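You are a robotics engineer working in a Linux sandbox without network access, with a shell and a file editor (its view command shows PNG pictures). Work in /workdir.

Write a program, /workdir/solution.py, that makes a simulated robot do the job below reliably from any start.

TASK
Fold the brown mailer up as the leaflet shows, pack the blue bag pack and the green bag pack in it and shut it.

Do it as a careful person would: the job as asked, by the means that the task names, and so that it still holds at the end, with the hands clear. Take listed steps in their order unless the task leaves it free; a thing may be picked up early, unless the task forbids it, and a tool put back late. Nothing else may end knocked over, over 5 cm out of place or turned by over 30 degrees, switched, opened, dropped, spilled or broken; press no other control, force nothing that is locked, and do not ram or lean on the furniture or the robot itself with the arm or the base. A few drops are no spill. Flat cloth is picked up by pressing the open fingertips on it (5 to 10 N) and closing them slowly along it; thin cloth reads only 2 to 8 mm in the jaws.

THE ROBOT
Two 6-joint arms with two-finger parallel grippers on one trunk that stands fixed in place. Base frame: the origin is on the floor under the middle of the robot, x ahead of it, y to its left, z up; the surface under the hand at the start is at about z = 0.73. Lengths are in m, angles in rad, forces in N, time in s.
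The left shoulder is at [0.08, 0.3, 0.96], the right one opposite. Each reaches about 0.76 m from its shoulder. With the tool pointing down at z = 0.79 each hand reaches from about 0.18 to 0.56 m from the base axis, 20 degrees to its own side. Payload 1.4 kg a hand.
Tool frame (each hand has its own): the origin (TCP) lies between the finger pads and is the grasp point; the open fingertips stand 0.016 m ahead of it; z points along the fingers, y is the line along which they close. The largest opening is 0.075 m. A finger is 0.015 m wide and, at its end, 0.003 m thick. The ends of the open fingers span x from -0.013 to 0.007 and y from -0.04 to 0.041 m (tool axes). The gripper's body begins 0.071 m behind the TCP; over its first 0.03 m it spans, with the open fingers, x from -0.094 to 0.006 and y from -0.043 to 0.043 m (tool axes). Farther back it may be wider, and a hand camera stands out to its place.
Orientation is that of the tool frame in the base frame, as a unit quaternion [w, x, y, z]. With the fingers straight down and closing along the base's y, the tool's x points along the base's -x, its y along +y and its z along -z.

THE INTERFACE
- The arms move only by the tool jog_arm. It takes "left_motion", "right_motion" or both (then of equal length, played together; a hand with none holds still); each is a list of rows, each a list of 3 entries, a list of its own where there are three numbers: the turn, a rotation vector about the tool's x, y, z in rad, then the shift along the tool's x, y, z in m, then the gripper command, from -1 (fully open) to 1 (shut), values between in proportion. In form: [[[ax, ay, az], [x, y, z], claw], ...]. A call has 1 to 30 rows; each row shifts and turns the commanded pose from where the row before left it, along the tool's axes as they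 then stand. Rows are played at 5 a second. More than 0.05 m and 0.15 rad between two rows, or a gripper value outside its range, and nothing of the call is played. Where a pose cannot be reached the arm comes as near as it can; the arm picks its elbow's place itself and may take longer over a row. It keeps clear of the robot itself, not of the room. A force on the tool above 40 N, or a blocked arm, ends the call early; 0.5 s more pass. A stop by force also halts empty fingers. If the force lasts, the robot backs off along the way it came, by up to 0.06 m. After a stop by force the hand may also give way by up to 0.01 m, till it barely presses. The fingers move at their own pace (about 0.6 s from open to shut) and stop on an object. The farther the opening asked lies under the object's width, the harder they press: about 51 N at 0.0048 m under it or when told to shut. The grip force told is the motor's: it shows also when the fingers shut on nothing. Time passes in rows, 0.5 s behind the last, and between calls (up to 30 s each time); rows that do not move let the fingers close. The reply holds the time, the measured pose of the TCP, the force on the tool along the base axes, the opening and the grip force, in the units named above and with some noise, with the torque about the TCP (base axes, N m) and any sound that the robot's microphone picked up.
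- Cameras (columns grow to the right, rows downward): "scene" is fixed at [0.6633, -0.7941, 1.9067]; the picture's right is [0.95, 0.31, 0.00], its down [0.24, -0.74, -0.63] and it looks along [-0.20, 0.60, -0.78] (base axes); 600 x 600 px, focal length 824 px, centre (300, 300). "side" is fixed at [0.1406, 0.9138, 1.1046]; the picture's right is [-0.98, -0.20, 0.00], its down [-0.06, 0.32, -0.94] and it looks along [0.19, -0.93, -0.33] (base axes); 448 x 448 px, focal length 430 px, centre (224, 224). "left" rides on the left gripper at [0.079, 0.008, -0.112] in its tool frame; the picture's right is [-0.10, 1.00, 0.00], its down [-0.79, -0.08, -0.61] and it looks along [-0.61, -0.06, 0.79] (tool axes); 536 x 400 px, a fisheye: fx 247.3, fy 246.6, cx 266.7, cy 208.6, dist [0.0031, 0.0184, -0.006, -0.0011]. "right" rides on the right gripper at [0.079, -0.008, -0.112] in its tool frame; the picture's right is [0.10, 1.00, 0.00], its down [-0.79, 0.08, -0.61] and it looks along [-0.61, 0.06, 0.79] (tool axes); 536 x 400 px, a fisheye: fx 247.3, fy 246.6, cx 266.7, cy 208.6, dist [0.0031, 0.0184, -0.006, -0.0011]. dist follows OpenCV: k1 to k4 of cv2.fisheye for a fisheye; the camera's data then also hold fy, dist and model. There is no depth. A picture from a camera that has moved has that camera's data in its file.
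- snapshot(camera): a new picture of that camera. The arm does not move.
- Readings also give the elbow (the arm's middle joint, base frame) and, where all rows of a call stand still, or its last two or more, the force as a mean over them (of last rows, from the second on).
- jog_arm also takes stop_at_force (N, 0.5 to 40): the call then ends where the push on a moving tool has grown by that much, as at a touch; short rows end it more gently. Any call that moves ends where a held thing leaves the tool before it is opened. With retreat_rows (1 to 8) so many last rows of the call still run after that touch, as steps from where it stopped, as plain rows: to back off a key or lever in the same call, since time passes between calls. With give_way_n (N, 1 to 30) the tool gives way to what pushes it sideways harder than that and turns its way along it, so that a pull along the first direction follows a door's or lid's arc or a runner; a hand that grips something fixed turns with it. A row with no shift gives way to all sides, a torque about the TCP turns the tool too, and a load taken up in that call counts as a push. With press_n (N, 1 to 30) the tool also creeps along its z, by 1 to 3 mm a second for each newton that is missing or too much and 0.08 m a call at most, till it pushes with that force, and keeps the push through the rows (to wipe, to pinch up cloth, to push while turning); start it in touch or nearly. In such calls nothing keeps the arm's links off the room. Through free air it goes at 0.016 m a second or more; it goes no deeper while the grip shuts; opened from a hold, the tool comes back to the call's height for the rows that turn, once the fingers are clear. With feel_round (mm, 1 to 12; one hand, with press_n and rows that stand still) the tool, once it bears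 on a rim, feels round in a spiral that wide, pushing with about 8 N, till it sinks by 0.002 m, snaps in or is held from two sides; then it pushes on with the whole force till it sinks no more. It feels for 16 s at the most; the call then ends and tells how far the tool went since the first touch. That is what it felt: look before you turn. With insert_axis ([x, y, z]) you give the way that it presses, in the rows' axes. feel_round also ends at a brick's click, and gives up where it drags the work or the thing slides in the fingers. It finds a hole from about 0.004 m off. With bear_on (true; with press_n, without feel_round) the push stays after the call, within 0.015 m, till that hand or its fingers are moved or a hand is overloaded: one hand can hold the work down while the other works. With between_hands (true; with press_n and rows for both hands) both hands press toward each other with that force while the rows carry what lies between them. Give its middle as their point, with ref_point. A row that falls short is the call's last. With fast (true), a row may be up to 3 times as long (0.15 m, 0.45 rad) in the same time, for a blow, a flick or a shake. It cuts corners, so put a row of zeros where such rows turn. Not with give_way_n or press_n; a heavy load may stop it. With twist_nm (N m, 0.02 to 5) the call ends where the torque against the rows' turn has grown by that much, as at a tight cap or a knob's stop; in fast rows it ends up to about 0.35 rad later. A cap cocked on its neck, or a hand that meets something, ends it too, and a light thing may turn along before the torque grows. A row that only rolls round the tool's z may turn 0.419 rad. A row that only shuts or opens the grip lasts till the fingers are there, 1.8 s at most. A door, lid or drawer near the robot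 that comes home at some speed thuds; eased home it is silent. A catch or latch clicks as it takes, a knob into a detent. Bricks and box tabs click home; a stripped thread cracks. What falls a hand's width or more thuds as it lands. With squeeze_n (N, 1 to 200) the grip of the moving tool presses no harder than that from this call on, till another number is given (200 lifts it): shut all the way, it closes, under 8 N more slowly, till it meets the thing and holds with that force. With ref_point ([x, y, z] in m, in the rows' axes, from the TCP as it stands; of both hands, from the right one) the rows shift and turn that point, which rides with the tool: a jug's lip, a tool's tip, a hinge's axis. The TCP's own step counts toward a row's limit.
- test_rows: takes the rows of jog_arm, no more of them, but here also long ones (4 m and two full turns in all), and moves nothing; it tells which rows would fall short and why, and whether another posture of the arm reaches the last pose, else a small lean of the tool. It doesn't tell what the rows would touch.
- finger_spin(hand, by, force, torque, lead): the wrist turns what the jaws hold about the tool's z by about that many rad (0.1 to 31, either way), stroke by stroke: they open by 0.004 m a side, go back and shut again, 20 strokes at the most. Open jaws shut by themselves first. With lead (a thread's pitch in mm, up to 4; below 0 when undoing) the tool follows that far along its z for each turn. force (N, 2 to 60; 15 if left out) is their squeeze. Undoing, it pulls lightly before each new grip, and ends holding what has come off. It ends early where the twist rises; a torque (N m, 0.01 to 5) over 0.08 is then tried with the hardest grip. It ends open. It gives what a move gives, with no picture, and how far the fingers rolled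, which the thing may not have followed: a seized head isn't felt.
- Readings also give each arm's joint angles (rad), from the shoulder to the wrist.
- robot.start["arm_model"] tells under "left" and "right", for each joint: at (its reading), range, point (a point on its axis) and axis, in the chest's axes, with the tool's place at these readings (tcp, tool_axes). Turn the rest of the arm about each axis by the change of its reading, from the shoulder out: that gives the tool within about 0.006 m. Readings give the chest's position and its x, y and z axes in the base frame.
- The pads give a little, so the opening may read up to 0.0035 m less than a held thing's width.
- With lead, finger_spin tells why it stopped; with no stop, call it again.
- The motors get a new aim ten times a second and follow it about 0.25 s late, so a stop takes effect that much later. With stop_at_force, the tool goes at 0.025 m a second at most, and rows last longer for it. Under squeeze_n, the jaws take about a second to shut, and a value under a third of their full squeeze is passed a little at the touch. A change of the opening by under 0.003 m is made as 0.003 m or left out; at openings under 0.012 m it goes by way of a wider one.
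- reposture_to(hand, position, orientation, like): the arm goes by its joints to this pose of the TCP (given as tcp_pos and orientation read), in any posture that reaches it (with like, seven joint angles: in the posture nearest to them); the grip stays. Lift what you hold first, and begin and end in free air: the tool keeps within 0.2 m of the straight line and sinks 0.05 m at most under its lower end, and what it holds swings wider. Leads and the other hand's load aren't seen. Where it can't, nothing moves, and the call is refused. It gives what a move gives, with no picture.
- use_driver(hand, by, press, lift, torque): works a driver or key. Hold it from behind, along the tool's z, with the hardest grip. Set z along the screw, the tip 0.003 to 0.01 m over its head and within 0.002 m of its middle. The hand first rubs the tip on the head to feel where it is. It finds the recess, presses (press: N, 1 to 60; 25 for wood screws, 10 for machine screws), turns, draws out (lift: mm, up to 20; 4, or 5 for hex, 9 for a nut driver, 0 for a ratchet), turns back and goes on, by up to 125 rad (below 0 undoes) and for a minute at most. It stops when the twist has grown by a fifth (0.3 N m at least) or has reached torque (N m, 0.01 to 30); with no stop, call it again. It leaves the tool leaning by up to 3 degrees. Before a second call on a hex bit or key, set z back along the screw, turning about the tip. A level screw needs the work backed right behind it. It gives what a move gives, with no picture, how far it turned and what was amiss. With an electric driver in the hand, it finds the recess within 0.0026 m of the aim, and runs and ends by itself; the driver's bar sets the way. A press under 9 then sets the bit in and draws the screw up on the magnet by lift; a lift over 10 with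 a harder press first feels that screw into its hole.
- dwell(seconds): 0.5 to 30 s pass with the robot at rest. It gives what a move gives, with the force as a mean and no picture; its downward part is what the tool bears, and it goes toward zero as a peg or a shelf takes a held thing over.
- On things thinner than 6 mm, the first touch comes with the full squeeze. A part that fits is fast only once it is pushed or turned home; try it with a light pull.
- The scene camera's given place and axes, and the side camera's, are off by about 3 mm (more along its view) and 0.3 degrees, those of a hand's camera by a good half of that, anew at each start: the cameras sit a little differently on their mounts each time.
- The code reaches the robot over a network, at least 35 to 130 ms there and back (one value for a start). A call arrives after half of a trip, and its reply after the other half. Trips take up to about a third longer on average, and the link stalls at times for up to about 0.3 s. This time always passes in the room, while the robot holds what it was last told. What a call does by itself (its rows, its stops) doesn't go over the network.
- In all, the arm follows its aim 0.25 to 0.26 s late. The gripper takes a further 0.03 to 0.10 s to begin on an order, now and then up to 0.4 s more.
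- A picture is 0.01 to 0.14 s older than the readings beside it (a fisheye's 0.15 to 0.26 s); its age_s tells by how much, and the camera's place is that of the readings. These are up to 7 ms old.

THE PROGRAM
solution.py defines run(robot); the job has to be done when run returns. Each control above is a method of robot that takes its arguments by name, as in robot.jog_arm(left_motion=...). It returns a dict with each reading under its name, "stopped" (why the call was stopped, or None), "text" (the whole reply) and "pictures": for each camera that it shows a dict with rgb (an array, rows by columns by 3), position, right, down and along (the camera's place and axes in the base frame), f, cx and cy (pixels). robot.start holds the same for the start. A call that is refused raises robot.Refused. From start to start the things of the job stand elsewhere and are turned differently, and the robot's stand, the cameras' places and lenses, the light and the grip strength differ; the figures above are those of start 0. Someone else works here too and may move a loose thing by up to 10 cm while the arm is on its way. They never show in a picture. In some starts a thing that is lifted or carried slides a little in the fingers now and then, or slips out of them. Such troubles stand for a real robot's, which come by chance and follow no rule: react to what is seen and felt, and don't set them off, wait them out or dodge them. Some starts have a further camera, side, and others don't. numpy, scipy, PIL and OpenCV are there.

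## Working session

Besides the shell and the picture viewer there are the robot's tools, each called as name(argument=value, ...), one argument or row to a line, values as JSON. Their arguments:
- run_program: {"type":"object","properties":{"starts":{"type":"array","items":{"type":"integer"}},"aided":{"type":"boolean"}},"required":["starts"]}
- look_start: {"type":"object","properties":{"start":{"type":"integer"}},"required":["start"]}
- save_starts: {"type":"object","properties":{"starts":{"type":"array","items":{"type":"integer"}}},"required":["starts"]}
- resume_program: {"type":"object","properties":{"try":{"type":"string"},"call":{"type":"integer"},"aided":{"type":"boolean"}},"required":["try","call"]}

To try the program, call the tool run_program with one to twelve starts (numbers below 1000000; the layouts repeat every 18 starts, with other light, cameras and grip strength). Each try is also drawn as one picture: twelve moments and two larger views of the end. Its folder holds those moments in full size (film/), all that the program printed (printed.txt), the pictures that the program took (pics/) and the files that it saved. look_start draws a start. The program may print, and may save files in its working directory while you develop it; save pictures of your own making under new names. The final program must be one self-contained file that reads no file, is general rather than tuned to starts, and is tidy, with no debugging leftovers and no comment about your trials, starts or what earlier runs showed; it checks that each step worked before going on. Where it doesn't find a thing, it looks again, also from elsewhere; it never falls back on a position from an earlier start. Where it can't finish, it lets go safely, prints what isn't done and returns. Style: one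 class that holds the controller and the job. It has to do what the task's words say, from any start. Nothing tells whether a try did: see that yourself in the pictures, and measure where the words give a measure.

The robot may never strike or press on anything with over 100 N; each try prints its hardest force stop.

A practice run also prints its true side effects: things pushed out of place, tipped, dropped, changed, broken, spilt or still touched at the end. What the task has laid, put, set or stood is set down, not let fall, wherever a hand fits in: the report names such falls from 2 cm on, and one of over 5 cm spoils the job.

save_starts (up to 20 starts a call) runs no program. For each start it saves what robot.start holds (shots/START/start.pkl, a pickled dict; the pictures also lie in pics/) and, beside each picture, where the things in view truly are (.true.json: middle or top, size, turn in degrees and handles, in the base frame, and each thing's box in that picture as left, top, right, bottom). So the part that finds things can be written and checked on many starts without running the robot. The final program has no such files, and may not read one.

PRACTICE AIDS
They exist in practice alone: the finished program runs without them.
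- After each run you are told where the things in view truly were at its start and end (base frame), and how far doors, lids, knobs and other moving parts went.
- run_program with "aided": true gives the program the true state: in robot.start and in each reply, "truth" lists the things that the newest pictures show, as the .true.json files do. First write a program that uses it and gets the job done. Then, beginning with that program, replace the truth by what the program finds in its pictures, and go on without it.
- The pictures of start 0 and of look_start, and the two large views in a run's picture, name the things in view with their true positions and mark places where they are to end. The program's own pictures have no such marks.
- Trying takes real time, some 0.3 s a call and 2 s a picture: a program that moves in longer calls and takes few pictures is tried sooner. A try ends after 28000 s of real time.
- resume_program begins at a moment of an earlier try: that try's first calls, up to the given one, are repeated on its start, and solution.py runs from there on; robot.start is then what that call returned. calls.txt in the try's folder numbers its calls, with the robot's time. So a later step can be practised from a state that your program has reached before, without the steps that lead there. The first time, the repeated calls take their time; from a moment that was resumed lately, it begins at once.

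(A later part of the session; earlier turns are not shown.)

```bash
cd /workdir; ls; wc -l src/*
```

```text
__pycache__
blank.py
build.py
ctl.py
dev.py
dry.py
dry2.py
dry3.py
e1.py
e2.py
ed.py
ex.py
feas.py
fik.py
fr.py
fr2.py
job.py
kin.py
lf.sh
lg.py
lg2.py
lt.sh
model.py
mont.py
off.py
old
pics
runs
s1.py
s2.py
s3.py
s4.py
sets.pkl
sets2.pkl
sh.sh
shots
show.py
solution.py
src
start0
t1.py
t10.py
t11.py
t12.py
t13.py
t2.py
t3.py
t4.py
t5.py
t6.py
t7.py
t8.py
t9.py
v
vis.py
whole.py
  215 src/0_head.py
  293 src/1_arm.py
  218 src/2_sight.py
  226 src/3_survey.py
  151 src/5_walls.py
  155 src/6_sides.py
  172 src/7_lid.py
   93 src/9_tail.py
 1523 total
```

```bash
cd /workdir; cp -r src old/src_ctx12a; cat src/0_head.py src/1_arm.py
```

```text
"""Fold the brown mailer, pack the two bag packs in it and shut it.

The job is described in millimetres and degrees in the mailer's own frame: the origin lies
on the table under the middle of the base, X points to the lid, Y to the left of it, Z up.
The arms are described in metres and radians in the robot's base frame.
"""
import re
from contextlib import suppress
from types import SimpleNamespace

import cv2
import numpy as np

LEFT, RIGHT = 1, -1
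NAME = {LEFT: 'left', RIGHT: 'right'}
DEG = np.pi / 180
TABLE = 0.730
DOWN = np.diag([-1.0, 1.0, -1.0])

# Arm: the six moving joints, their stiffness, and the lag that friction and sag give them.
JOINTS = [0, 1, 3, 4, 5, 6]
STIFFNESS = np.array([80, 80, 80, 10, 10, 10.0])
FRICTION = np.array([0.43, 1.5, 1.0, 0.7, 0.72, 0.85]) * DEG
SAG = np.array([0, -0.3, 0, 0, 0, 0]) * DEG
MID_POSTURE = np.array([0.5, 0.8, 1.3, 0.7, 1.6, 0])

# Errors of an arm, as expected value and spread: joint offsets (6), shift and tilt of the
# shoulder (3 + 3), shift and tilt of the camera (3 + 3), backlash (6), joint scale (6).
ERROR_MEAN = np.r_[np.array([0, 1.1, 0, 0, 0, 0]) * DEG, -0.003, 0, 0, 0, -DEG, 0, np.zeros(6),
                   np.array([0.2, 0.1, 0.1, 0.2, 0.2, 0.15]) * DEG, 0, 0.005, 0.001, -0.004, -0.004, -0.002]
ERROR_SPREAD = np.r_[np.array([0.6, 0.6, 0.7, 3.5, 1.2, 3]) * DEG, 0.02, 0.008, 0.005, np.array([0.3, 0.3, 0.5]) * DEG,
                     0.0014, 0.0014, 0.0025, [0.25 * DEG] * 3, [0.06 * DEG] * 3, [0.12 * DEG] * 3, [0.003] * 6]


def rot(vector):
    return cv2.Rodrigues(np.array(vector, float))[0]


def rotvec(R):
    v = np.array([R[2, 1] - R[1, 2], R[0, 2] - R[2, 0], R[1, 0] - R[0, 1]]) / 2
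    sine, cosine = np.linalg.norm(v), (np.trace(R) - 1) / 2
    if sine < 1e-6:
        return v if cosine > 0 else cv2.Rodrigues(R)[0].ravel()
    return v * np.arctan2(sine, cosine) / sine


def quaternion_matrix(q):
    q = np.array(q, float) / np.linalg.norm(q)
    K = np.cross(np.eye(3), q[1:])
    return np.eye(3) + 2 * q[0] * K + 2 * K @ K


def matrix_quaternion(R):
    half = rotvec(R) / 2
    angle = np.linalg.norm(half)
    return [float(np.cos(angle)), *(half * np.sinc(angle / np.pi)).tolist()]


def spin(degrees):
    return rot([0, 0, degrees * DEG])


def wrap(degrees):
    return (degrees + 180) % 360 - 180


def attitude(heel, roll=0, pitch=0):
    """A hand that points down, its heel toward the given azimuth, then rolled and pitched."""
    return spin(heel) @ rot([roll * DEG, 0, 0]) @ rot([0, pitch * DEG, 0]) @ DOWN


def fingertip(side=0, width=0):
    """The end of one finger (side +-1) or the point between both, in the tool's frame."""
    return np.array([0.5, side * (width / 2 + 1), 16.0])


def panel_table():
    """name: (parent, point on the crease, axis of the fold, outline when flat)."""
    table = {
        'base': (None, None, None, [(-54, -93), (54, -93), (54, 93), (-54, 93)]),
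        'front': ('base', (-54, 0), (0, 1), [(-113, -90), (-54, -90), (-54, 90), (-113, 90)]),
        'back': ('base', (54, 0), (0, -1), [(54, -90), (113, -90), (113, 90), (54, 90)]),
        'lid': ('back', (113, 0), (0, -1), [(113, -82), (217.4, -82), (217.4, 82), (113, 82)]),
        'tuck': ('lid', (217.4, 0), (0, -1), [(217.4, -78), (253, -78), (265, -73), (269.5, -62),
                                              (269.5, 62), (265, 73), (253, 78), (217.4, 78)])}
    ear = [(57, 90), (111, 90), (110, 116), (95, 140), (60, 140), (57.5, 137)]
    wing = [(113.5, 82), (210.5, 82), (192, 132.5), (158, 132.5), (142, 122), (129, 110), (120, 98)]
    for side in (LEFT, RIGHT):
        for name, parent, crease, outline in (
                ('front ear', 'front', 90, [(-x, y) for x, y in ear[::-1]]),
                ('back ear', 'back', 90, ear),
                ('outer', 'base', 93, [(-55.5, 93), (55.5, 93), (55.5, 152.5), (-55.5, 152.5)]),
                ('top', ('outer', side), 152.5, [(-51.5, 152.5), (51.5, 152.5), (51.5, 159), (-51.5, 159)]),
                ('inner', ('top', side), 159, [(-51.5, 159), (51.5, 159), (49, 217), (-49, 217)]),
                ('wing', 'lid', 82, wing)):
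            table[name, side] = (parent, (0, side * crease), (side, 0),
                                 [(x, side * y) for x, y in outline[::side]])
    return table


def rim_points(outline, height=0, inset=0):
    """Points every few mm along an outline, and its direction at each but the corners."""
    points, directions = [], []
    corners = np.c_[outline, np.full(len(outline), height)]
    for a, b in zip(corners, np.roll(corners, -1, 0)):
        count, along = int(np.linalg.norm(b - a) / 6) + 1, (b - a) / np.linalg.norm(b - a)
        points += [a + (b - a) * i / count + inset * np.cross([0, 0, 1], along) for i in range(count)]
        directions += [along * (i > 0) for i in range(count)]
    return np.array(points), np.array(directions)


def side_folds(side, state):
    return {(part, side): angle for part, angle in zip(('outer', 'top', 'inner'), state)}


def panel_poses(angles):
    """Turn and shift that take each panel from the flat blank to its folded place."""
    poses = {'base': (np.eye(3), np.array([0, 0, 1.5]))}
    for name, (parent, crease, axis, _) in list(PANELS.items())[1:]:
        (R, t), fold, crease = poses[parent], rot(np.r_[axis, 0] * angles[name] * DEG), np.r_[crease, 0]
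        poses[name] = R @ fold, R @ (crease - fold @ crease) + t
    return poses


def flat_shape(points, margin=0):
    """Which points (X, Y) lie on the flat blank, grown by a margin."""
    image = np.zeros((700, 700), np.uint8)
    for *_, outline in PANELS.values():
        cv2.fillPoly(image, [np.round(np.add(outline, 350)).astype(np.int32)], 1)
    image = cv2.morphologyEx(image, cv2.MORPH_CLOSE, np.ones((5, 5)))
    depth = cv2.distanceTransform(image, cv2.DIST_L2, 5) - cv2.distanceTransform(1 - image, cv2.DIST_L2, 5)
    index = np.clip(np.round(points[..., :2] + 350), 0, 699).astype(int)
    return depth[index[..., 1], index[..., 0]] > -margin


def project(view, points):
    """Pixels of points given in mm in the base frame, with z counted from the table."""
    x, y, z = np.moveaxis((points - view.origin) @ view.axes, -1, 0)
    lens = view.lens
    if lens.get('model') == 'fisheye':
        radius = np.hypot(x, y) + 1e-9
        angle = np.minimum(np.arctan2(radius, z), 1.6)
        scale = angle * np.polyval([*lens['dist'][::-1], 1], angle ** 2) / radius
    else:
        scale = 1 / np.maximum(z, 1)
    return np.stack([lens['cx'] + lens['f'] * x * scale, lens['cy'] + lens.get('fy', lens['f']) * y * scale], -1)


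def pixel_rays(view, step):
    """The direction, near enough, in which every few pixels look."""
    lens = view.lens
    v, u = np.mgrid[step // 2:view.light.shape[0]:step, step // 2:view.light.shape[1]:step]
    x, y = (u - lens['cx']) / lens['f'], (v - lens['cy']) / lens['f']
    radius = np.hypot(x, y) + 1e-9
    angle = radius if lens.get('model') == 'fisheye' else np.arctan(radius)
    return np.stack([x / radius * np.sin(angle), y / radius * np.sin(angle), np.cos(angle)], -1) @ view.axes.T


def sample(image, pixels):
    """The image at pixels (rows x columns x 2), NaN outside it."""
    return cv2.remap(image, pixels.astype(np.float32), None, cv2.INTER_LINEAR, borderValue=(np.nan,) * 4)


def silhouette(view, rims):
    """The pixels that the panels with these rims cover."""
    cover = np.zeros(view.light.shape, np.float32)
    ends = np.cumsum([len(points) for faces in RIMS.values() for points, _ in faces])
    for polygon in np.split(project(view, rims), ends[:-1]):
        cv2.fillPoly(cover, [np.clip(polygon * 8, -1e5, 1e5).astype(np.int32)], 1, shift=3)
    return cover


def plan_grid(step, near, far, left, height=0):
    x, y = np.meshgrid(np.arange(near, far, step), np.arange(-left, left + 1, step), indexing='ij')
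    return np.stack([x, y, np.full(x.shape, height)], -1).astype(float)


def jacobian(function, x, steps):
    """The value, and its change for one step of each variable."""
    value = function(x)
    return value, np.array([(function(x + step * 0.01) - value) * 100 for step in np.diag(steps)]).T


PANELS = panel_table()
RIMS = {name: [rim_points(panel[3], face) for face in (-1.5, 1.5)] for name, panel in PANELS.items()}
PACK_TINT = {'blue': np.array([-0.5, 0, 0.5]), 'green': np.array([-1, 2, -1]) / 3}
SEATED = (90, 80, 99)
SIDE_STATES = [SEATED, (0, 0, 0), (15, 2, 2), (30, 5, 5), (50, 10, 8), (51, 35, 30), (51, 43, 55), (52, 45, 70)]
ATTEMPTS = 5
BLANK_MIDDLE = np.array([55.0, 0, 0])
SURVEY_TURNS = [(0, 0, -10), (-65, -30, -10), (75, 30, -10), (75, -30, 0), (30, 0, -40), (-50, 40, -30), (-85, 0, -30)]


class Trouble(Exception):
    """A step did not go as planned."""


class MailerJob:
    def __init__(self, robot):
        self.robot = robot
        self.reading = robot.start
        self.links, self.command, self.width, self.target, self.aim = {}, {}, {}, {}, {}
        self.heading, self.load, self.error, self.sightings = {}, {}, {}, {}
        for hand, name in NAME.items():
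            self.links[hand] = self.measure_links(robot.start['arm_model'][name])
            self.error[hand] = ERROR_MEAN.copy()
            self.sightings[hand] = []
            self.width[hand] = 75.0
            self.rest_here(hand)
        self.clicks, self.packs, self.adrift = 0, {}, set()
        self.place, self.held_place = np.zeros(3), np.zeros(3)
        self.angle, self.loose = dict.fromkeys(PANELS, 0.0), ()
        self.mirror, self.holder, self.attempt = 1, None, 0
        self.depth = self.limit = None

    # ------------------------------------------------------------------ kinematics

    def measure_links(self, model):
        chest = np.array([0, 0, 0.96])
        axes = np.array(model['axis'])[JOINTS]
        links = dict(at=np.array(model['at'])[JOINTS], range=np.array(model['range'])[JOINTS],
                     points=np.array(model['point'])[JOINTS] + chest,
                     axes=axes / np.linalg.norm(axes, axis=1)[:, None],
                     tcp=np.array(model['tcp']) + chest, tool=rot(rotvec(np.array(model['tool_axes']).T)))
        posture = np.array([0, 0.5, 1.5, 1.0, np.pi / 2, 0])
        p, R, points, axes = self.chain(links, posture)
        along = np.linalg.lstsq(np.c_[axes[4], -axes[5]], points[5] - points[4], rcond=None)[0][0]
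        wrist = points[4] + axes[4] * along
        plane = np.r_[points[1:4], [wrist]] @ [1, 0, 1j] - points[0, 0]
        links.update(posture=posture, wrist=R.T @ (wrist - p), shoulder=plane[0], bones=np.diff(plane),
                     pitch=np.arctan2(R[0, 2], -R[2, 2]),
                     signs=np.sign([axes[0, 2], *-axes[1:4, 1], axes[4, 0], -axes[5, 2]]))
        return links

    @staticmethod
    def chain(links, q):
        """The tool's nominal pose, and a point on each joint's axis with its direction."""
        R, t, points, axes = np.eye(3), np.zeros(3), [], []
        for point, axis, turn in zip(links['points'], links['axes'], q - links['at']):
            points.append(R @ point + t)
            axes.append(R @ axis)
            step = rot(axis * turn)
            R, t = R @ step, t + R @ (point - step @ point)
        return R @ links['tcp'] + t, R @ links['tool'], np.array(points), np.array(axes)

    @staticmethod
    def unchain(links, p, R):
        """Joint angles for a nominal pose, elbow up; too far a pose overstretches the elbow."""
        wrist = p + R @ links['wrist']
        out = wrist[:2] - links['points'][0, :2]
        azimuth = np.arctan2(out[1], out[0])
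        M = rot([0, 0, -azimuth]) @ R
        roll, pitch = np.arcsin(np.clip(M[1, 2], -1, 1)), np.arctan2(M[0, 2], -M[2, 2])
        twist = attitude(0, roll / DEG).T @ rot([0, pitch, 0]) @ M
        pitch -= links['pitch']
        upper, fore, offset = links['bones']
        span = complex(np.hypot(*out), wrist[2]) - links['shoulder'] - offset * np.exp(1j * pitch)
        a, b = abs(upper), abs(fore)
        cosine = max((abs(span) ** 2 - a * a - b * b) / (2 * a * b), -1)
        elbow = np.arccos(cosine) if cosine < 1 else -np.sqrt(2 * cosine - 2)
        lift = np.angle(span) + np.arctan2(b * np.sin(elbow), a + b * np.cos(elbow))
        first, second = lift - np.angle(upper), lift - elbow - np.angle(fore)
        turns = [azimuth, first, second - first, pitch - second, roll, np.arctan2(twist[1, 0], twist[0, 0])]
        return links['posture'] + links['signs'] * turns

    def true_pose(self, hand, angles, error=None):
        e = self.error[hand] if error is None else error
        links = self.links[hand]
        p, R = self.chain(links, angles + e[:6] + e[24:] * (angles - MID_POSTURE))[:2]
        tilt, root = rot(e[9:12]), links['points'][0]
        return tilt @ (p - root) + root + e[6:9], tilt @ R

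    def angles_for(self, hand, p, R):
        e, links = self.error[hand], self.links[hand]
        tilt, root = rot(e[9:12]), links['points'][0]
        q = self.unchain(links, tilt.T @ (p - root - e[6:9]) + root, tilt.T @ R)
        return (q - e[:6] + e[24:] * MID_POSTURE) / (1 + e[24:])

    def slack(self, hand, angles):
        """How far the nearest joint is from its end stop."""
        low, high = self.links[hand]['range'].T
        return min((angles - low).min(), (high - angles).min())

    def balls(self, hand, angles, width):
        """Spheres (x, y, z above the table, radius; mm) that cover the hand and the arm."""
        p, R, points, _ = self.chain(self.links[hand], angles)
        finger = np.array([(0, 1, 12, 6), (-5, 2, 3, 11), (-10, 3, -8, 16), (-18, 5, -22, 23),
                           (-45, 7, -35, 21), (-15, 9, -47, 22), (-78, 9, -46, 21)]) + [0, width / 2, 0, 0]
        half = np.vstack([finger, [(-18, 22, -72, 26), (-70, 22, -72, 26)]])
        tool = np.vstack([half, half * [1, -1, 1, 1], [(-44, 0, z, 31) for z in (-110, -145, -180)],
                          [(20, 0, -120, 10), (50, 0, -120, 10), (83, 8 * hand, -119, 18)]])
        wrist = R @ [-44, 0, -167]
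        shoulder, elbow, pitch, roll = (points[1:5] - p) * 1000
        motor = (roll - wrist) / np.linalg.norm(roll - wrist)
        limbs = [(wrist + 35 * motor, wrist + 72 * motor, 2, 38), (pitch, wrist + 45 * motor, 2, 40),
                 (elbow, pitch, 7, 38), (shoulder, elbow, 7, 42)]
        balls = np.vstack([np.c_[tool[:, :3] @ R.T, tool[:, 3]]] +
                          [np.c_[np.linspace(a, b, count), [radius] * count] for a, b, count, radius in limbs])
        p_true, R_true = self.true_pose(hand, angles)
        balls[:, :3] = balls[:, :3] @ R @ R_true.T + (p_true - [0, 0, TABLE]) * 1000
        return balls

    def posture(self, hand, leg):
        return self.angles_for(hand, leg['p'] - leg['R'] @ leg['by'], leg['R'])

    def ease(self, hand, leg):
        """How comfortably the arm reaches a leg's end, clear of its stand: above 0.2 is good."""
        angles = self.posture(hand, leg)
        x, y, z, radius = self.balls(hand, angles, leg['width'] or 0)[:-7].T
        stand = np.linalg.norm(np.clip([x - 166, np.abs(y) - 430, np.abs(z - 90) - 35], 0, None), axis=0) - radius
        return min(self.slack(hand, angles), angles[2] - 0.25, stand.min() / 100)

    def read_joints(self, hand):
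        return np.array(self.reading[NAME[hand] + '_joint angles'])[JOINTS]

    def read_pose(self, hand):
        return (np.array(self.reading[NAME[hand] + '_tcp_pos']),
                quaternion_matrix(self.reading[NAME[hand] + '_orientation']))

    def read_width(self, hand):
        return self.reading[NAME[hand] + '_grip_width'] * 1000

    def sensed_pose(self, hand, q=None, lag=None, error=None):
        """Where the tool truly is, from the motors' angles and the way they are pulled."""
        if q is None:
            q = self.read_joints(hand)
            lag = self.target[hand] - q
        e = self.error[hand] if error is None else error
        return self.true_pose(hand, q - e[18:24] * np.tanh(lag / (0.6 * FRICTION)), e)

    # ---------------------------------------------------------------------- motion

    def rest_here(self, hand):
        """The robot has taken the measured pose as its command."""
        self.command[hand] = self.read_pose(hand)
        self.target[hand] = self.read_joints(hand)
        self.aim[hand] = self.read_joints(hand)
        self.heading[hand] = np.zeros(6)
        self.load[hand] = np.zeros(6)

    def frame(self, place=None, mirror=None):
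        """Axes and origin of the mailer's frame; mirrored work has its Y reversed."""
        x, y, turn = self.place if place is None else place
        return spin(turn) * [1, mirror or self.mirror, 1], np.array([x / 1000, y / 1000, TABLE])

    def leg(self, point, turn, width=None, by=fingertip(), push=(0, 0, 0), at=None,
            pace=20, rows=None, place=None, mirror=None):
        """One straight move of the tool point `by` to `point`, pushing with `push` through `at`."""
        axes, origin = self.frame(place, mirror)
        flip = np.array([1, mirror or self.mirror, 1])
        R = axes @ (attitude(*turn) if len(np.shape(turn)) == 1 else turn) * flip
        by = by * flip / 1000
        p = axes @ point / 1000 + origin
        force = axes @ push
        lever = R @ by + (0 if at is None else axes @ np.subtract(at, point) / 1000)
        return dict(p=p, R=R, width=width, by=by, load=np.r_[force, np.cross(lever, force)],
                    pace=pace / 1000, rows=rows)

    def route(self, hand, legs):
        """Joint angles, opening and load for each row along the legs."""
        angles, width, load = self.aim[hand], self.width[hand], self.load[hand]
        steps = []
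        for leg in legs:
            p0, R0 = self.true_pose(hand, angles)
            by, turn = leg['by'], rotvec(R0.T @ leg['R'])
            shift = leg['p'] - p0 - R0 @ by
            width = width if leg['width'] is None else leg['width']
            first, last = angles, self.posture(hand, leg)
            rows = leg['rows'] or int(max(np.linalg.norm(shift) / leg['pace'],
                                          np.abs(last - first).max() / (5 * leg['pace']))) + 1
            for t in np.arange(1, rows + 1) / rows:
                if leg.get('swing'):
                    angles = first + (last - first) * t
                else:
                    R = R0 @ rot(turn * t)
                    angles = self.angles_for(hand, p0 + R0 @ by + shift * t - R @ by, R)
                steps.append((angles, width, load + (leg['load'] - load) * t))
            load = leg['load']
        return steps

    def go(self, legs, rest=0, **options):
        """Play the legs of one hand or both, and then some rows at rest."""
        routes = {hand: self.route(hand, way if isinstance(way, list) else [way]) for hand, way in legs.items()}
        if any(self.slack(hand, step[0]) < -0.05 for hand in routes for step in routes[hand]):
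            self.out_of_reach(routes)
        steps = [{hand: route[min(i, len(route) - 1)] for hand, route in routes.items()}
                 for i in range(max(map(len, routes.values())) + rest)]
        while steps:
            steps = self.play(steps, options)

    def play(self, steps, options):
        """Send as many steps as fit into one call, and return those that are left."""
        rows, step_of_row = {hand: [] for hand in steps[0]}, []
        idle = {hand: (self.aim[hand], self.width[hand], self.load[hand]) for hand in NAME}
        for index, step in enumerate(steps):
            poses = {hand: self.lead(hand, *step[hand]) for hand in step}
            parts = 1 + int(max(max(np.linalg.norm(p - self.command[hand][0]) / 0.048,
                                    np.linalg.norm(rotvec(self.command[hand][1].T @ R)) / 0.145)
                                for hand, (p, R) in poses.items()))
            if len(step_of_row) + parts > 30:
                break
            step_of_row += [index] * parts
            for left in range(parts, 0, -1):
                for hand, (p, R) in poses.items():
                    p0, R0 = self.command[hand]
                    shift, turn = (p - p0) / left, rotvec(R0.T @ R) / left
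                    rows[hand].append([turn.tolist(), (R0.T @ shift).tolist(), 1 - self.width[hand] / 37.5])
                    self.command[hand] = (p0 + shift, R0 @ rot(turn))
        stop = self.send(rows, options)
        if not stop:
            return steps[step_of_row[-1] + 1:]
        brushed = re.search(r'row (\d+) \((\w+) hand\): the held thing left', stop)
        if brushed:
            index = step_of_row[min(int(brushed[1]), len(step_of_row)) - 1]
            rest = [{**idle, **step} for step in steps[index:]]
            if rest[0][LEFT if brushed[2] == 'left' else RIGHT][1] > 0:
                return rest
        raise Trouble(stop.split(';')[0])

    def out_of_reach(self, routes):
        raise Trouble('a pose is out of reach')

    def lead(self, hand, angles, width, load):
        """The pose to command so that the arm comes to `angles` and bears `load` there."""
        links = self.links[hand]
        self.heading[hand] = np.clip(self.heading[hand] + (angles - self.aim[hand]) / (0.15 * DEG), -1, 1)
        p, _, points, axes = self.chain(links, angles)
        torque = np.cross(axes, p - points) @ load[:3] + axes @ load[3:]
        target = angles + self.heading[hand] * (FRICTION + self.error[hand][18:24]) + SAG + torque / STIFFNESS
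        self.target[hand] = np.clip(target, links['range'][:, 0] + 0.01, links['range'][:, 1] - 0.01)
        self.aim[hand], self.width[hand], self.load[hand] = angles, float(width), load
        return self.chain(links, self.target[hand])[:2]

    def send(self, rows, options):
        """Make the call, and tell why it ended early, if it did."""
        self.take(self.robot.jog_arm(**{NAME[hand] + '_motion': rows[hand] for hand in rows}, **options))
        stop = self.reading['stopped'] or next((key for key in self.reading if 'out of reach' in key), None)
        if stop:
            for hand in NAME:
                self.rest_here(hand)
            self.adrift = set(NAME)
        return stop

    def take(self, reply):
        self.reading = reply
        self.clicks += str(reply.get('heard')).count('click')

    def wait(self, seconds):
        self.take(self.robot.dwell(seconds=seconds))

    def where(self, hand):
        """The fingertips' place in the base frame, in mm with z counted from the table, and the hand's axes."""
        p, R = self.sensed_pose(hand)
        return (p - [0, 0, TABLE]) * 1000 + R @ fingertip(), R

    def shortfall(self, hand, leg):
        """The mm that the hand still lacks to the end of a leg, along the leg's push."""
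        (p, R), push = self.sensed_pose(hand), leg['load'][:3]
        return (leg['p'] - p - R @ leg['by']) @ push / np.linalg.norm(push) * 1000

    def insist(self, hand, leg_for, force):
        """Raise a push till the hand gets near the end of its leg, and return that push."""
        for force in force + np.array([0, 1.2, 2.4, 3.6]):
            self.go({hand: leg_for(force)}, rest=1)
            self.trace(f'insist {force:.1f} {self.shortfall(hand, leg_for(force)):.1f}', hand)
            if self.shortfall(hand, leg_for(force)) < 6:
                break
        return force

    def spot(self, point, turn, width=None, **more):
        """A leg to a place given in the base frame, in mm, with z counted from the table."""
        return self.leg(point, turn, width, place=(0, 0, 0), mirror=1, **more)

    def free(self, point, turn, width=None, **more):
        """Such a leg through free air, made joint by joint."""
        return dict(self.spot(point, turn, width, pace=35, **more), swing=True)

    def aside(self, hand, ahead=310):
        """The leg to where a hand is out of the way and its camera sees the mailer."""
        return self.free((ahead, hand * 380, 180), (0, -hand * 25, 0))

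    def park(self, *hands, ahead=310):
        """Move hands aside; one whose command is in doubt after a stop gets a known one there."""
        self.go({hand: self.aside(hand, ahead) for hand in hands}, rest=3)
        for hand in self.adrift.intersection(hands):
            p, R = self.command[hand]
            with suppress(self.robot.Refused):
                self.take(self.robot.reposture_to(hand=NAME[hand], position=p.tolist(), orientation=matrix_quaternion(R),
                                                  like=self.reading[NAME[hand] + '_joint angles']))
                self.adrift.remove(hand)

    def withdraw(self):
        """Ease off, set down a pack that is held, let go, and draw both hands back and aside."""
        hands, self.holder = sorted(NAME, key=lambda hand: hand == self.holder), None
        for hand in hands:
            tip, R = self.where(hand)
            with suppress(Trouble):
                self.go({hand: self.spot(tip, R, rows=4)})
                if self.width[hand] == 0 and self.read_width(hand) > 40:
                    self.go({hand: self.spot((*tip[:2], 5), R, pace=7)}, stop_at_force=12)
        for hand in hands:
            tip, R = self.where(hand)
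            back = tip - 70 * R[:, 2] * (tip[2] < 160)
            for leg in (self.spot(tip, R, min(self.read_width(hand) + 22, 75), rows=4), self.spot(0.7 * tip + 0.3 * back, R, pace=7),
                        self.spot(back, R, 75, pace=7), self.spot((*back[:2], max(back[2], 150)), R), self.aside(hand)):
                with suppress(Trouble):
                    self.go({hand: leg}, squeeze_n=200)
```

```bash
cd /workdir; cat src/2_sight.py
```

```text
    # ----------------------------------------------------------------------- sight

    def picture(self, camera):
        """A picture with its camera's pose, its colours as shares of brightness, and what blocks it."""
        lens = self.robot.snapshot(camera=camera)['pictures'][camera]
        rgb = cv2.GaussianBlur(lens['rgb'].astype(np.float32), (0, 0), 0.7)
        total = rgb.sum(2) + 40
        view = SimpleNamespace(lens=lens, light=total / 3, tint=rgb / total[..., None],
                               warmth=(rgb[..., 0] - rgb[..., 2]) / total,
                               origin=(np.array(lens['position']) - [0, 0, TABLE]) * 1000,
                               axes=np.array([lens['right'], lens['down'], lens['along']]).T)
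        for hand, name in NAME.items():
            if name == camera:
                p, R = self.read_pose(hand)
                q = self.read_joints(hand)
                view.arm = hand, q, self.target[hand] - q, R.T @ (lens['position'] - p), R.T @ view.axes
                view.origin, view.axes = self.camera_pose(*view.arm)
        rays = pixel_rays(view, 4)
        ground = view.origin - rays * view.origin[2] / np.minimum(rays[..., 2:], -0.01)
        bench = (np.abs(ground[..., :2] - [450, 0]) < [250, 480]).all(-1)
        clear, bench = (cv2.resize(np.float32(mask), rgb.shape[1::-1]) > 0.6
                        for mask in (~self.blocked(view.origin, rays), bench))
        view.clear = np.float32(clear & (view.light > 30))
        table = np.percentile(np.r_[view.warmth[bench & clear], 0], 25)
        view.card = np.float32(np.clip((view.warmth - table - 0.075) / 0.025, -1, 1) * view.clear)
        return view

    def camera_pose(self, hand, q, lag, offset, axes, error=None):
        e = self.error[hand] if error is None else error
        p, R = self.sensed_pose(hand, q, lag, e)
        return (p + R @ (offset + axes @ e[12:15]) - [0, 0, TABLE]) * 1000, R @ axes @ rot(e[15:18])

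    def blocked(self, origin, rays):
        """Which rays from a camera meet the arms or the robot's stand."""
        balls = np.vstack([self.balls(hand, self.read_joints(hand), self.read_width(hand)) for hand in NAME]) - [*origin, 0]
        x, y, z, radius = balls[np.linalg.norm(balls[:, :3], axis=1) > balls[:, 3] + 5].T
        along = np.clip(rays @ [x, y, z], 0, None)
        hidden = (x ** 2 + y ** 2 + z ** 2 - along ** 2 < (radius + 3) ** 2).any(-1)
        for height in (50, 90, 130):
            level = origin + rays * min(height - origin[2], 0) / np.minimum(rays[..., 2:], -0.01)
            hidden |= (level[..., 0] < 175) & (np.abs(level[..., 1]) < 440)
        return hidden

    @staticmethod
    def plan_view(view, grid, image):
        """An image's values at the points of a grid, less their median; NaN where they are hidden."""
        pixels = project(view, grid)
        values, hidden = sample(image, pixels), ~(sample(view.clear, pixels) > 0.5)
        values[hidden] = np.nan
        return values if hidden.all() else values - np.nanmedian(values, axis=(0, 1))

    @staticmethod
    def card_map(views, grid):
        """Summed over the views: +1 where a point shows brown card, -1 where it does not, 0 where it is hidden."""
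        return sum(np.nan_to_num(sample(view.card, project(view, grid))) for view in views)

    @staticmethod
    def rims(place, angles):
        """Points along the edges of both faces of every panel, in the base frame, and the edges' directions."""
        turn, parts = spin(place[2]), []
        for name, (R, t) in panel_poses(angles).items():
            parts += [((points @ R.T + t) @ turn.T + [*place[:2], 0], along @ (turn @ R).T) for points, along in RIMS[name]]
        return [np.vstack(part) for part in zip(*parts)]

    def find_edges(self, view, place, angles, reach):
        """Where the outline that the mailer should show against the table is really seen."""
        points, along = self.rims(place, angles)
        cover, pixels = silhouette(view, points), project(view, points)
        scale = view.lens['f'] / np.linalg.norm(view.origin - points, axis=1, keepdims=True)
        along = project(view, points + along) - pixels
        length = np.linalg.norm(along, axis=1, keepdims=True)
        index = np.tile(np.flatnonzero(length > 0.35 * scale), 2)
        normal = along[index, ::-1] / length[index] * np.repeat([(1, -1), (-1, 1)], len(index) // 2, axis=0)
        beyond = pixels[index, None] + (normal * np.maximum(3 * scale[index], 2))[:, None] * np.array([[1], [1.6], [2.2]])
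        bare = ((sample(cover, beyond) < 0.5) & (sample(view.clear, beyond) > 0.5)).all(1)
        index, normal = index[bare], normal[bare]
        apart = (pixels[index] - pixels[index, None]) @ [1, 1j] / (normal @ [1, 1j] * scale[index, 0])[:, None]
        outdone = (np.abs(apart.imag) < 3.5) & (apart.real > 0.1) & (apart.real < 10) & (normal @ normal.T > 0.7)
        index, normal = index[~outdone.any(1)], normal[~outdone.any(1)]
        if not len(index):
            return index, normal, normal, np.zeros(0, bool)
        grain, steps = np.maximum(1.2 * scale[index], 1), np.arange(-reach - 1.5, reach + 1.6, 0.5)
        lines = pixels[index, None] + (normal * grain)[:, None] * steps[:, None]
        warmth, light = sample(view.warmth, lines), sample(view.light, lines)
        drop = np.nan_to_num(warmth[:, :-4] - warmth[:, 4:]) * (light[:, 4:] > 35)
        peak = drop[:, 1:-1].argmax(1) + 1
        before, top, after = (drop[np.arange(len(peak)), peak + i] for i in (-1, 0, 1))
        offset = steps[peak + 2] + np.clip((before - after) / np.minimum(before - 2 * top + after, -1e-6) / 4, -0.5, 0.5)
        return index, pixels[index] + normal * grain * offset[:, None], normal / grain, top > 0.03

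    def fit_outline(self, scene, spread, reaches):
        """Fit the variables of `scene`, which gives views, place and angles, to the edges seen.

        Returns the variables, the share of the outline that agrees, and its length in points."""
        x = np.zeros(len(spread))
        for reach in reaches:
            views, place, angles = scene(x)
            edges = [self.find_edges(view, place, angles, reach) for view in views]
            strong = np.concatenate([edge[3] for edge in edges])

            def misses(x):
                views, place, angles = scene(x)
                points = self.rims(place, angles)[0]
                return np.concatenate([((project(view, points[index]) - seen) * normal).sum(1)
                                       for view, (index, seen, normal, _) in zip(views, edges)])

            miss, slope = jacobian(misses, x, spread)
            prior, step = 1 + reach ** 2 / 10, np.zeros(len(x))
            for _ in range(4):
                weighted = slope.T * strong / (1 + ((miss + slope @ step) / max(0.6, reach / 5)) ** 2)
                step = -np.linalg.solve(weighted @ slope + prior * np.eye(len(x)), weighted @ miss + prior * x / spread)
            x = x + step * spread
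        agree = strong & (np.abs(misses(x)) < 1.5)
        return x, agree.sum() / max(len(agree), 1), len(agree)

    def fit_place(self, views, place, angles, reaches, loose=()):
        """Refine the mailer's place, and the angles of the `loose` panels."""
        def scene(x):
            return views, place + x[:3], {**angles, **{name: angles[name] + change for name, change in zip(loose, x[3:])}}

        x, share, count = self.fit_outline(scene, np.array([10, 10, 4] + [5] * len(loose), float), reaches)
        return (*scene(x)[1:], share, count)

    @staticmethod
    def search(grid, layers, turns):
        """Best place and turn for square patterns on their maps, and its share of the top score."""
        size = len(layers[0][1])
        best = (-np.inf,)
        for turn in turns:
            matrix = cv2.getRotationMatrix2D((size // 2, size // 2), float(turn), 1)
            scores = sum(cv2.matchTemplate(np.float32(image), cv2.warpAffine(np.float32(pattern), matrix, (size, size)),
                                           cv2.TM_CCORR) for image, pattern in layers)
            _, score, _, (column, row) = cv2.minMaxLoc(scores)
            best = max(best, (score, *grid[row + size // 2, column + size // 2, :2], turn))
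        return np.array(best[1:], float), best[0] / sum(np.abs(pattern).sum() for _, pattern in layers)

    def search_flat(self, views):
        """The place at which the flat blank best covers the card seen in the views."""
        grid, patch = plan_grid(6, -150, 1050, 600), plan_grid(6, -300, 301, 300)
        card = self.card_map(views, grid)
        return self.search(grid, [(card, flat_shape(patch) * 2.0 - flat_shape(patch, 30))], range(-180, 180, 4))[0]

    def search_near(self, views):
        """The place, within a push of the known one, at which the mailer best lies on the card seen."""
        points = np.vstack([(rim_points(PANELS[name][3], inset=5)[0] @ R.T + t)[::4]
                            for name, (R, t) in panel_poses(self.angle).items()])
        shifts = plan_grid(8, -144, 145, 144).reshape(-1, 1, 3) + [*self.place[:2], 0]
        best = (-np.inf,)
        for turn in self.place[2] + np.arange(-60, 61, 5):
            cards = [self.card_map([view], shifts + points @ spin(turn).T) for view in views]
            scores = sum(np.minimum(card, 3 * card).sum(1) for card in cards)
            best = max(best, (scores.max(), *shifts[scores.argmax(), 0, :2], turn))
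        return np.array(best[1:])

    def search_fold(self, views, place, angles, name):
        """The folds at which a panel best explains the card seen; where several do, the nearest to the known ones."""
        def score(folds):
            rims = self.rims(place, {**angles, **folds})[0]
            area = sum((silhouette(view, rims) * view.card).sum() *
                       (np.linalg.norm(view.origin - rims[0]) / view.lens['f']) ** 2 for view in views)
            return area - 12 * min(abs(folds[name] - angles[name]), 27)

        if name[0] == 'outer':
            return max((side_folds(name[1], state) for state in SIDE_STATES), key=score)
        return max(({name: angle} for angle in (angles[name], *range(0, 121, 8))), key=score)

    def search_pack(self, name, view, near=None, top=17, half=27.5):
        """A pack's place and how well it matches: a coloured band between two white ends."""
        if near is None:
            step, grid, turns = 4, plan_grid(4, 80, 850, 680, top - 4), range(0, 180, 6)
        else:
            step, turns = 1.5, near[2] + np.arange(-20, 21, 2)
            grid = plan_grid(step, -130, 130, 130, top) + [*near[:2], 0]
        strength = self.plan_view(view, grid, view.tint) @ PACK_TINT[name]
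        least = max(0.035, 0.55 * np.percentile(np.nan_to_num(strength), 98))
        colour = np.nan_to_num(np.clip((strength - least) / 0.015, -1, 1))
        white = np.nan_to_num(np.clip(self.plan_view(view, grid, np.log(view.light)) / 0.3, -1, 1))
        x, y, _ = np.abs(np.moveaxis(plan_grid(step, -72, 73, 72), -1, 0))
        band, ring, ends = (x < 38) & (y < half), (x < 46) & (y < half + 7.5), (x > 40) & (x < 56) & (y < half - 1.5)
        return self.search(grid, [(colour, band * 2.0 - ring), (white, ends * 0.7)], turns)

    def fit_camera(self, view, reaches):
        """The view as it must have been taken for the mailer to lie at its known place."""
        def scene(x):
            turn, moved = rot(x[3:] * DEG), SimpleNamespace(**vars(view))
            moved.origin, moved.axes = view.origin + x[:3], turn @ view.axes
            return [moved], self.place, self.angle

        x, share, count = self.fit_outline(scene, np.array([15, 15, 10, 4, 4, 4.0]), reaches)
        return scene(x)[0][0], share, count

    def look(self, *unknown):
        """Measure where the mailer is and how its `unknown` panels and its lid stand."""
        loose = list(dict.fromkeys(unknown + self.loose))

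        def fits(place):
            angles = dict(self.angle)
            rough = self.fit_place(views, place, angles, (14, 10, 7))[0]
            for name in unknown:
                angles.update(self.search_fold(views, rough, angles, name))
            starts = [{**angles, name: angles[name] + change} for name in loose[:2] for change in (-7, 7)]
            return [self.fit_place(views, place, start, (14, 10, 7, 5, 3, 2, 2), loose) for start in [angles] + starts]

        hands = [hand for hand in NAME if hand != self.holder]
        for ahead in (310, 400, 250):
            self.park(*hands, ahead=ahead)
            views = [self.picture(camera) for camera in ['scene'] + [NAME[hand] for hand in hands]]
            found = fits(self.place)
            if max(fit[2] for fit in found) < 0.75:
                found += fits(self.search_near(views))
            best = max(fit[2] for fit in found)
            place, angles, share, count = next(fit for fit in found if fit[2] > best - 0.03)
            self.report('look', place, angles, share, count, unknown)
            if share > 0.42 and count > 60:
                self.place, self.angle = place, angles
                return
        raise Trouble('the mailer is not seen')
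```

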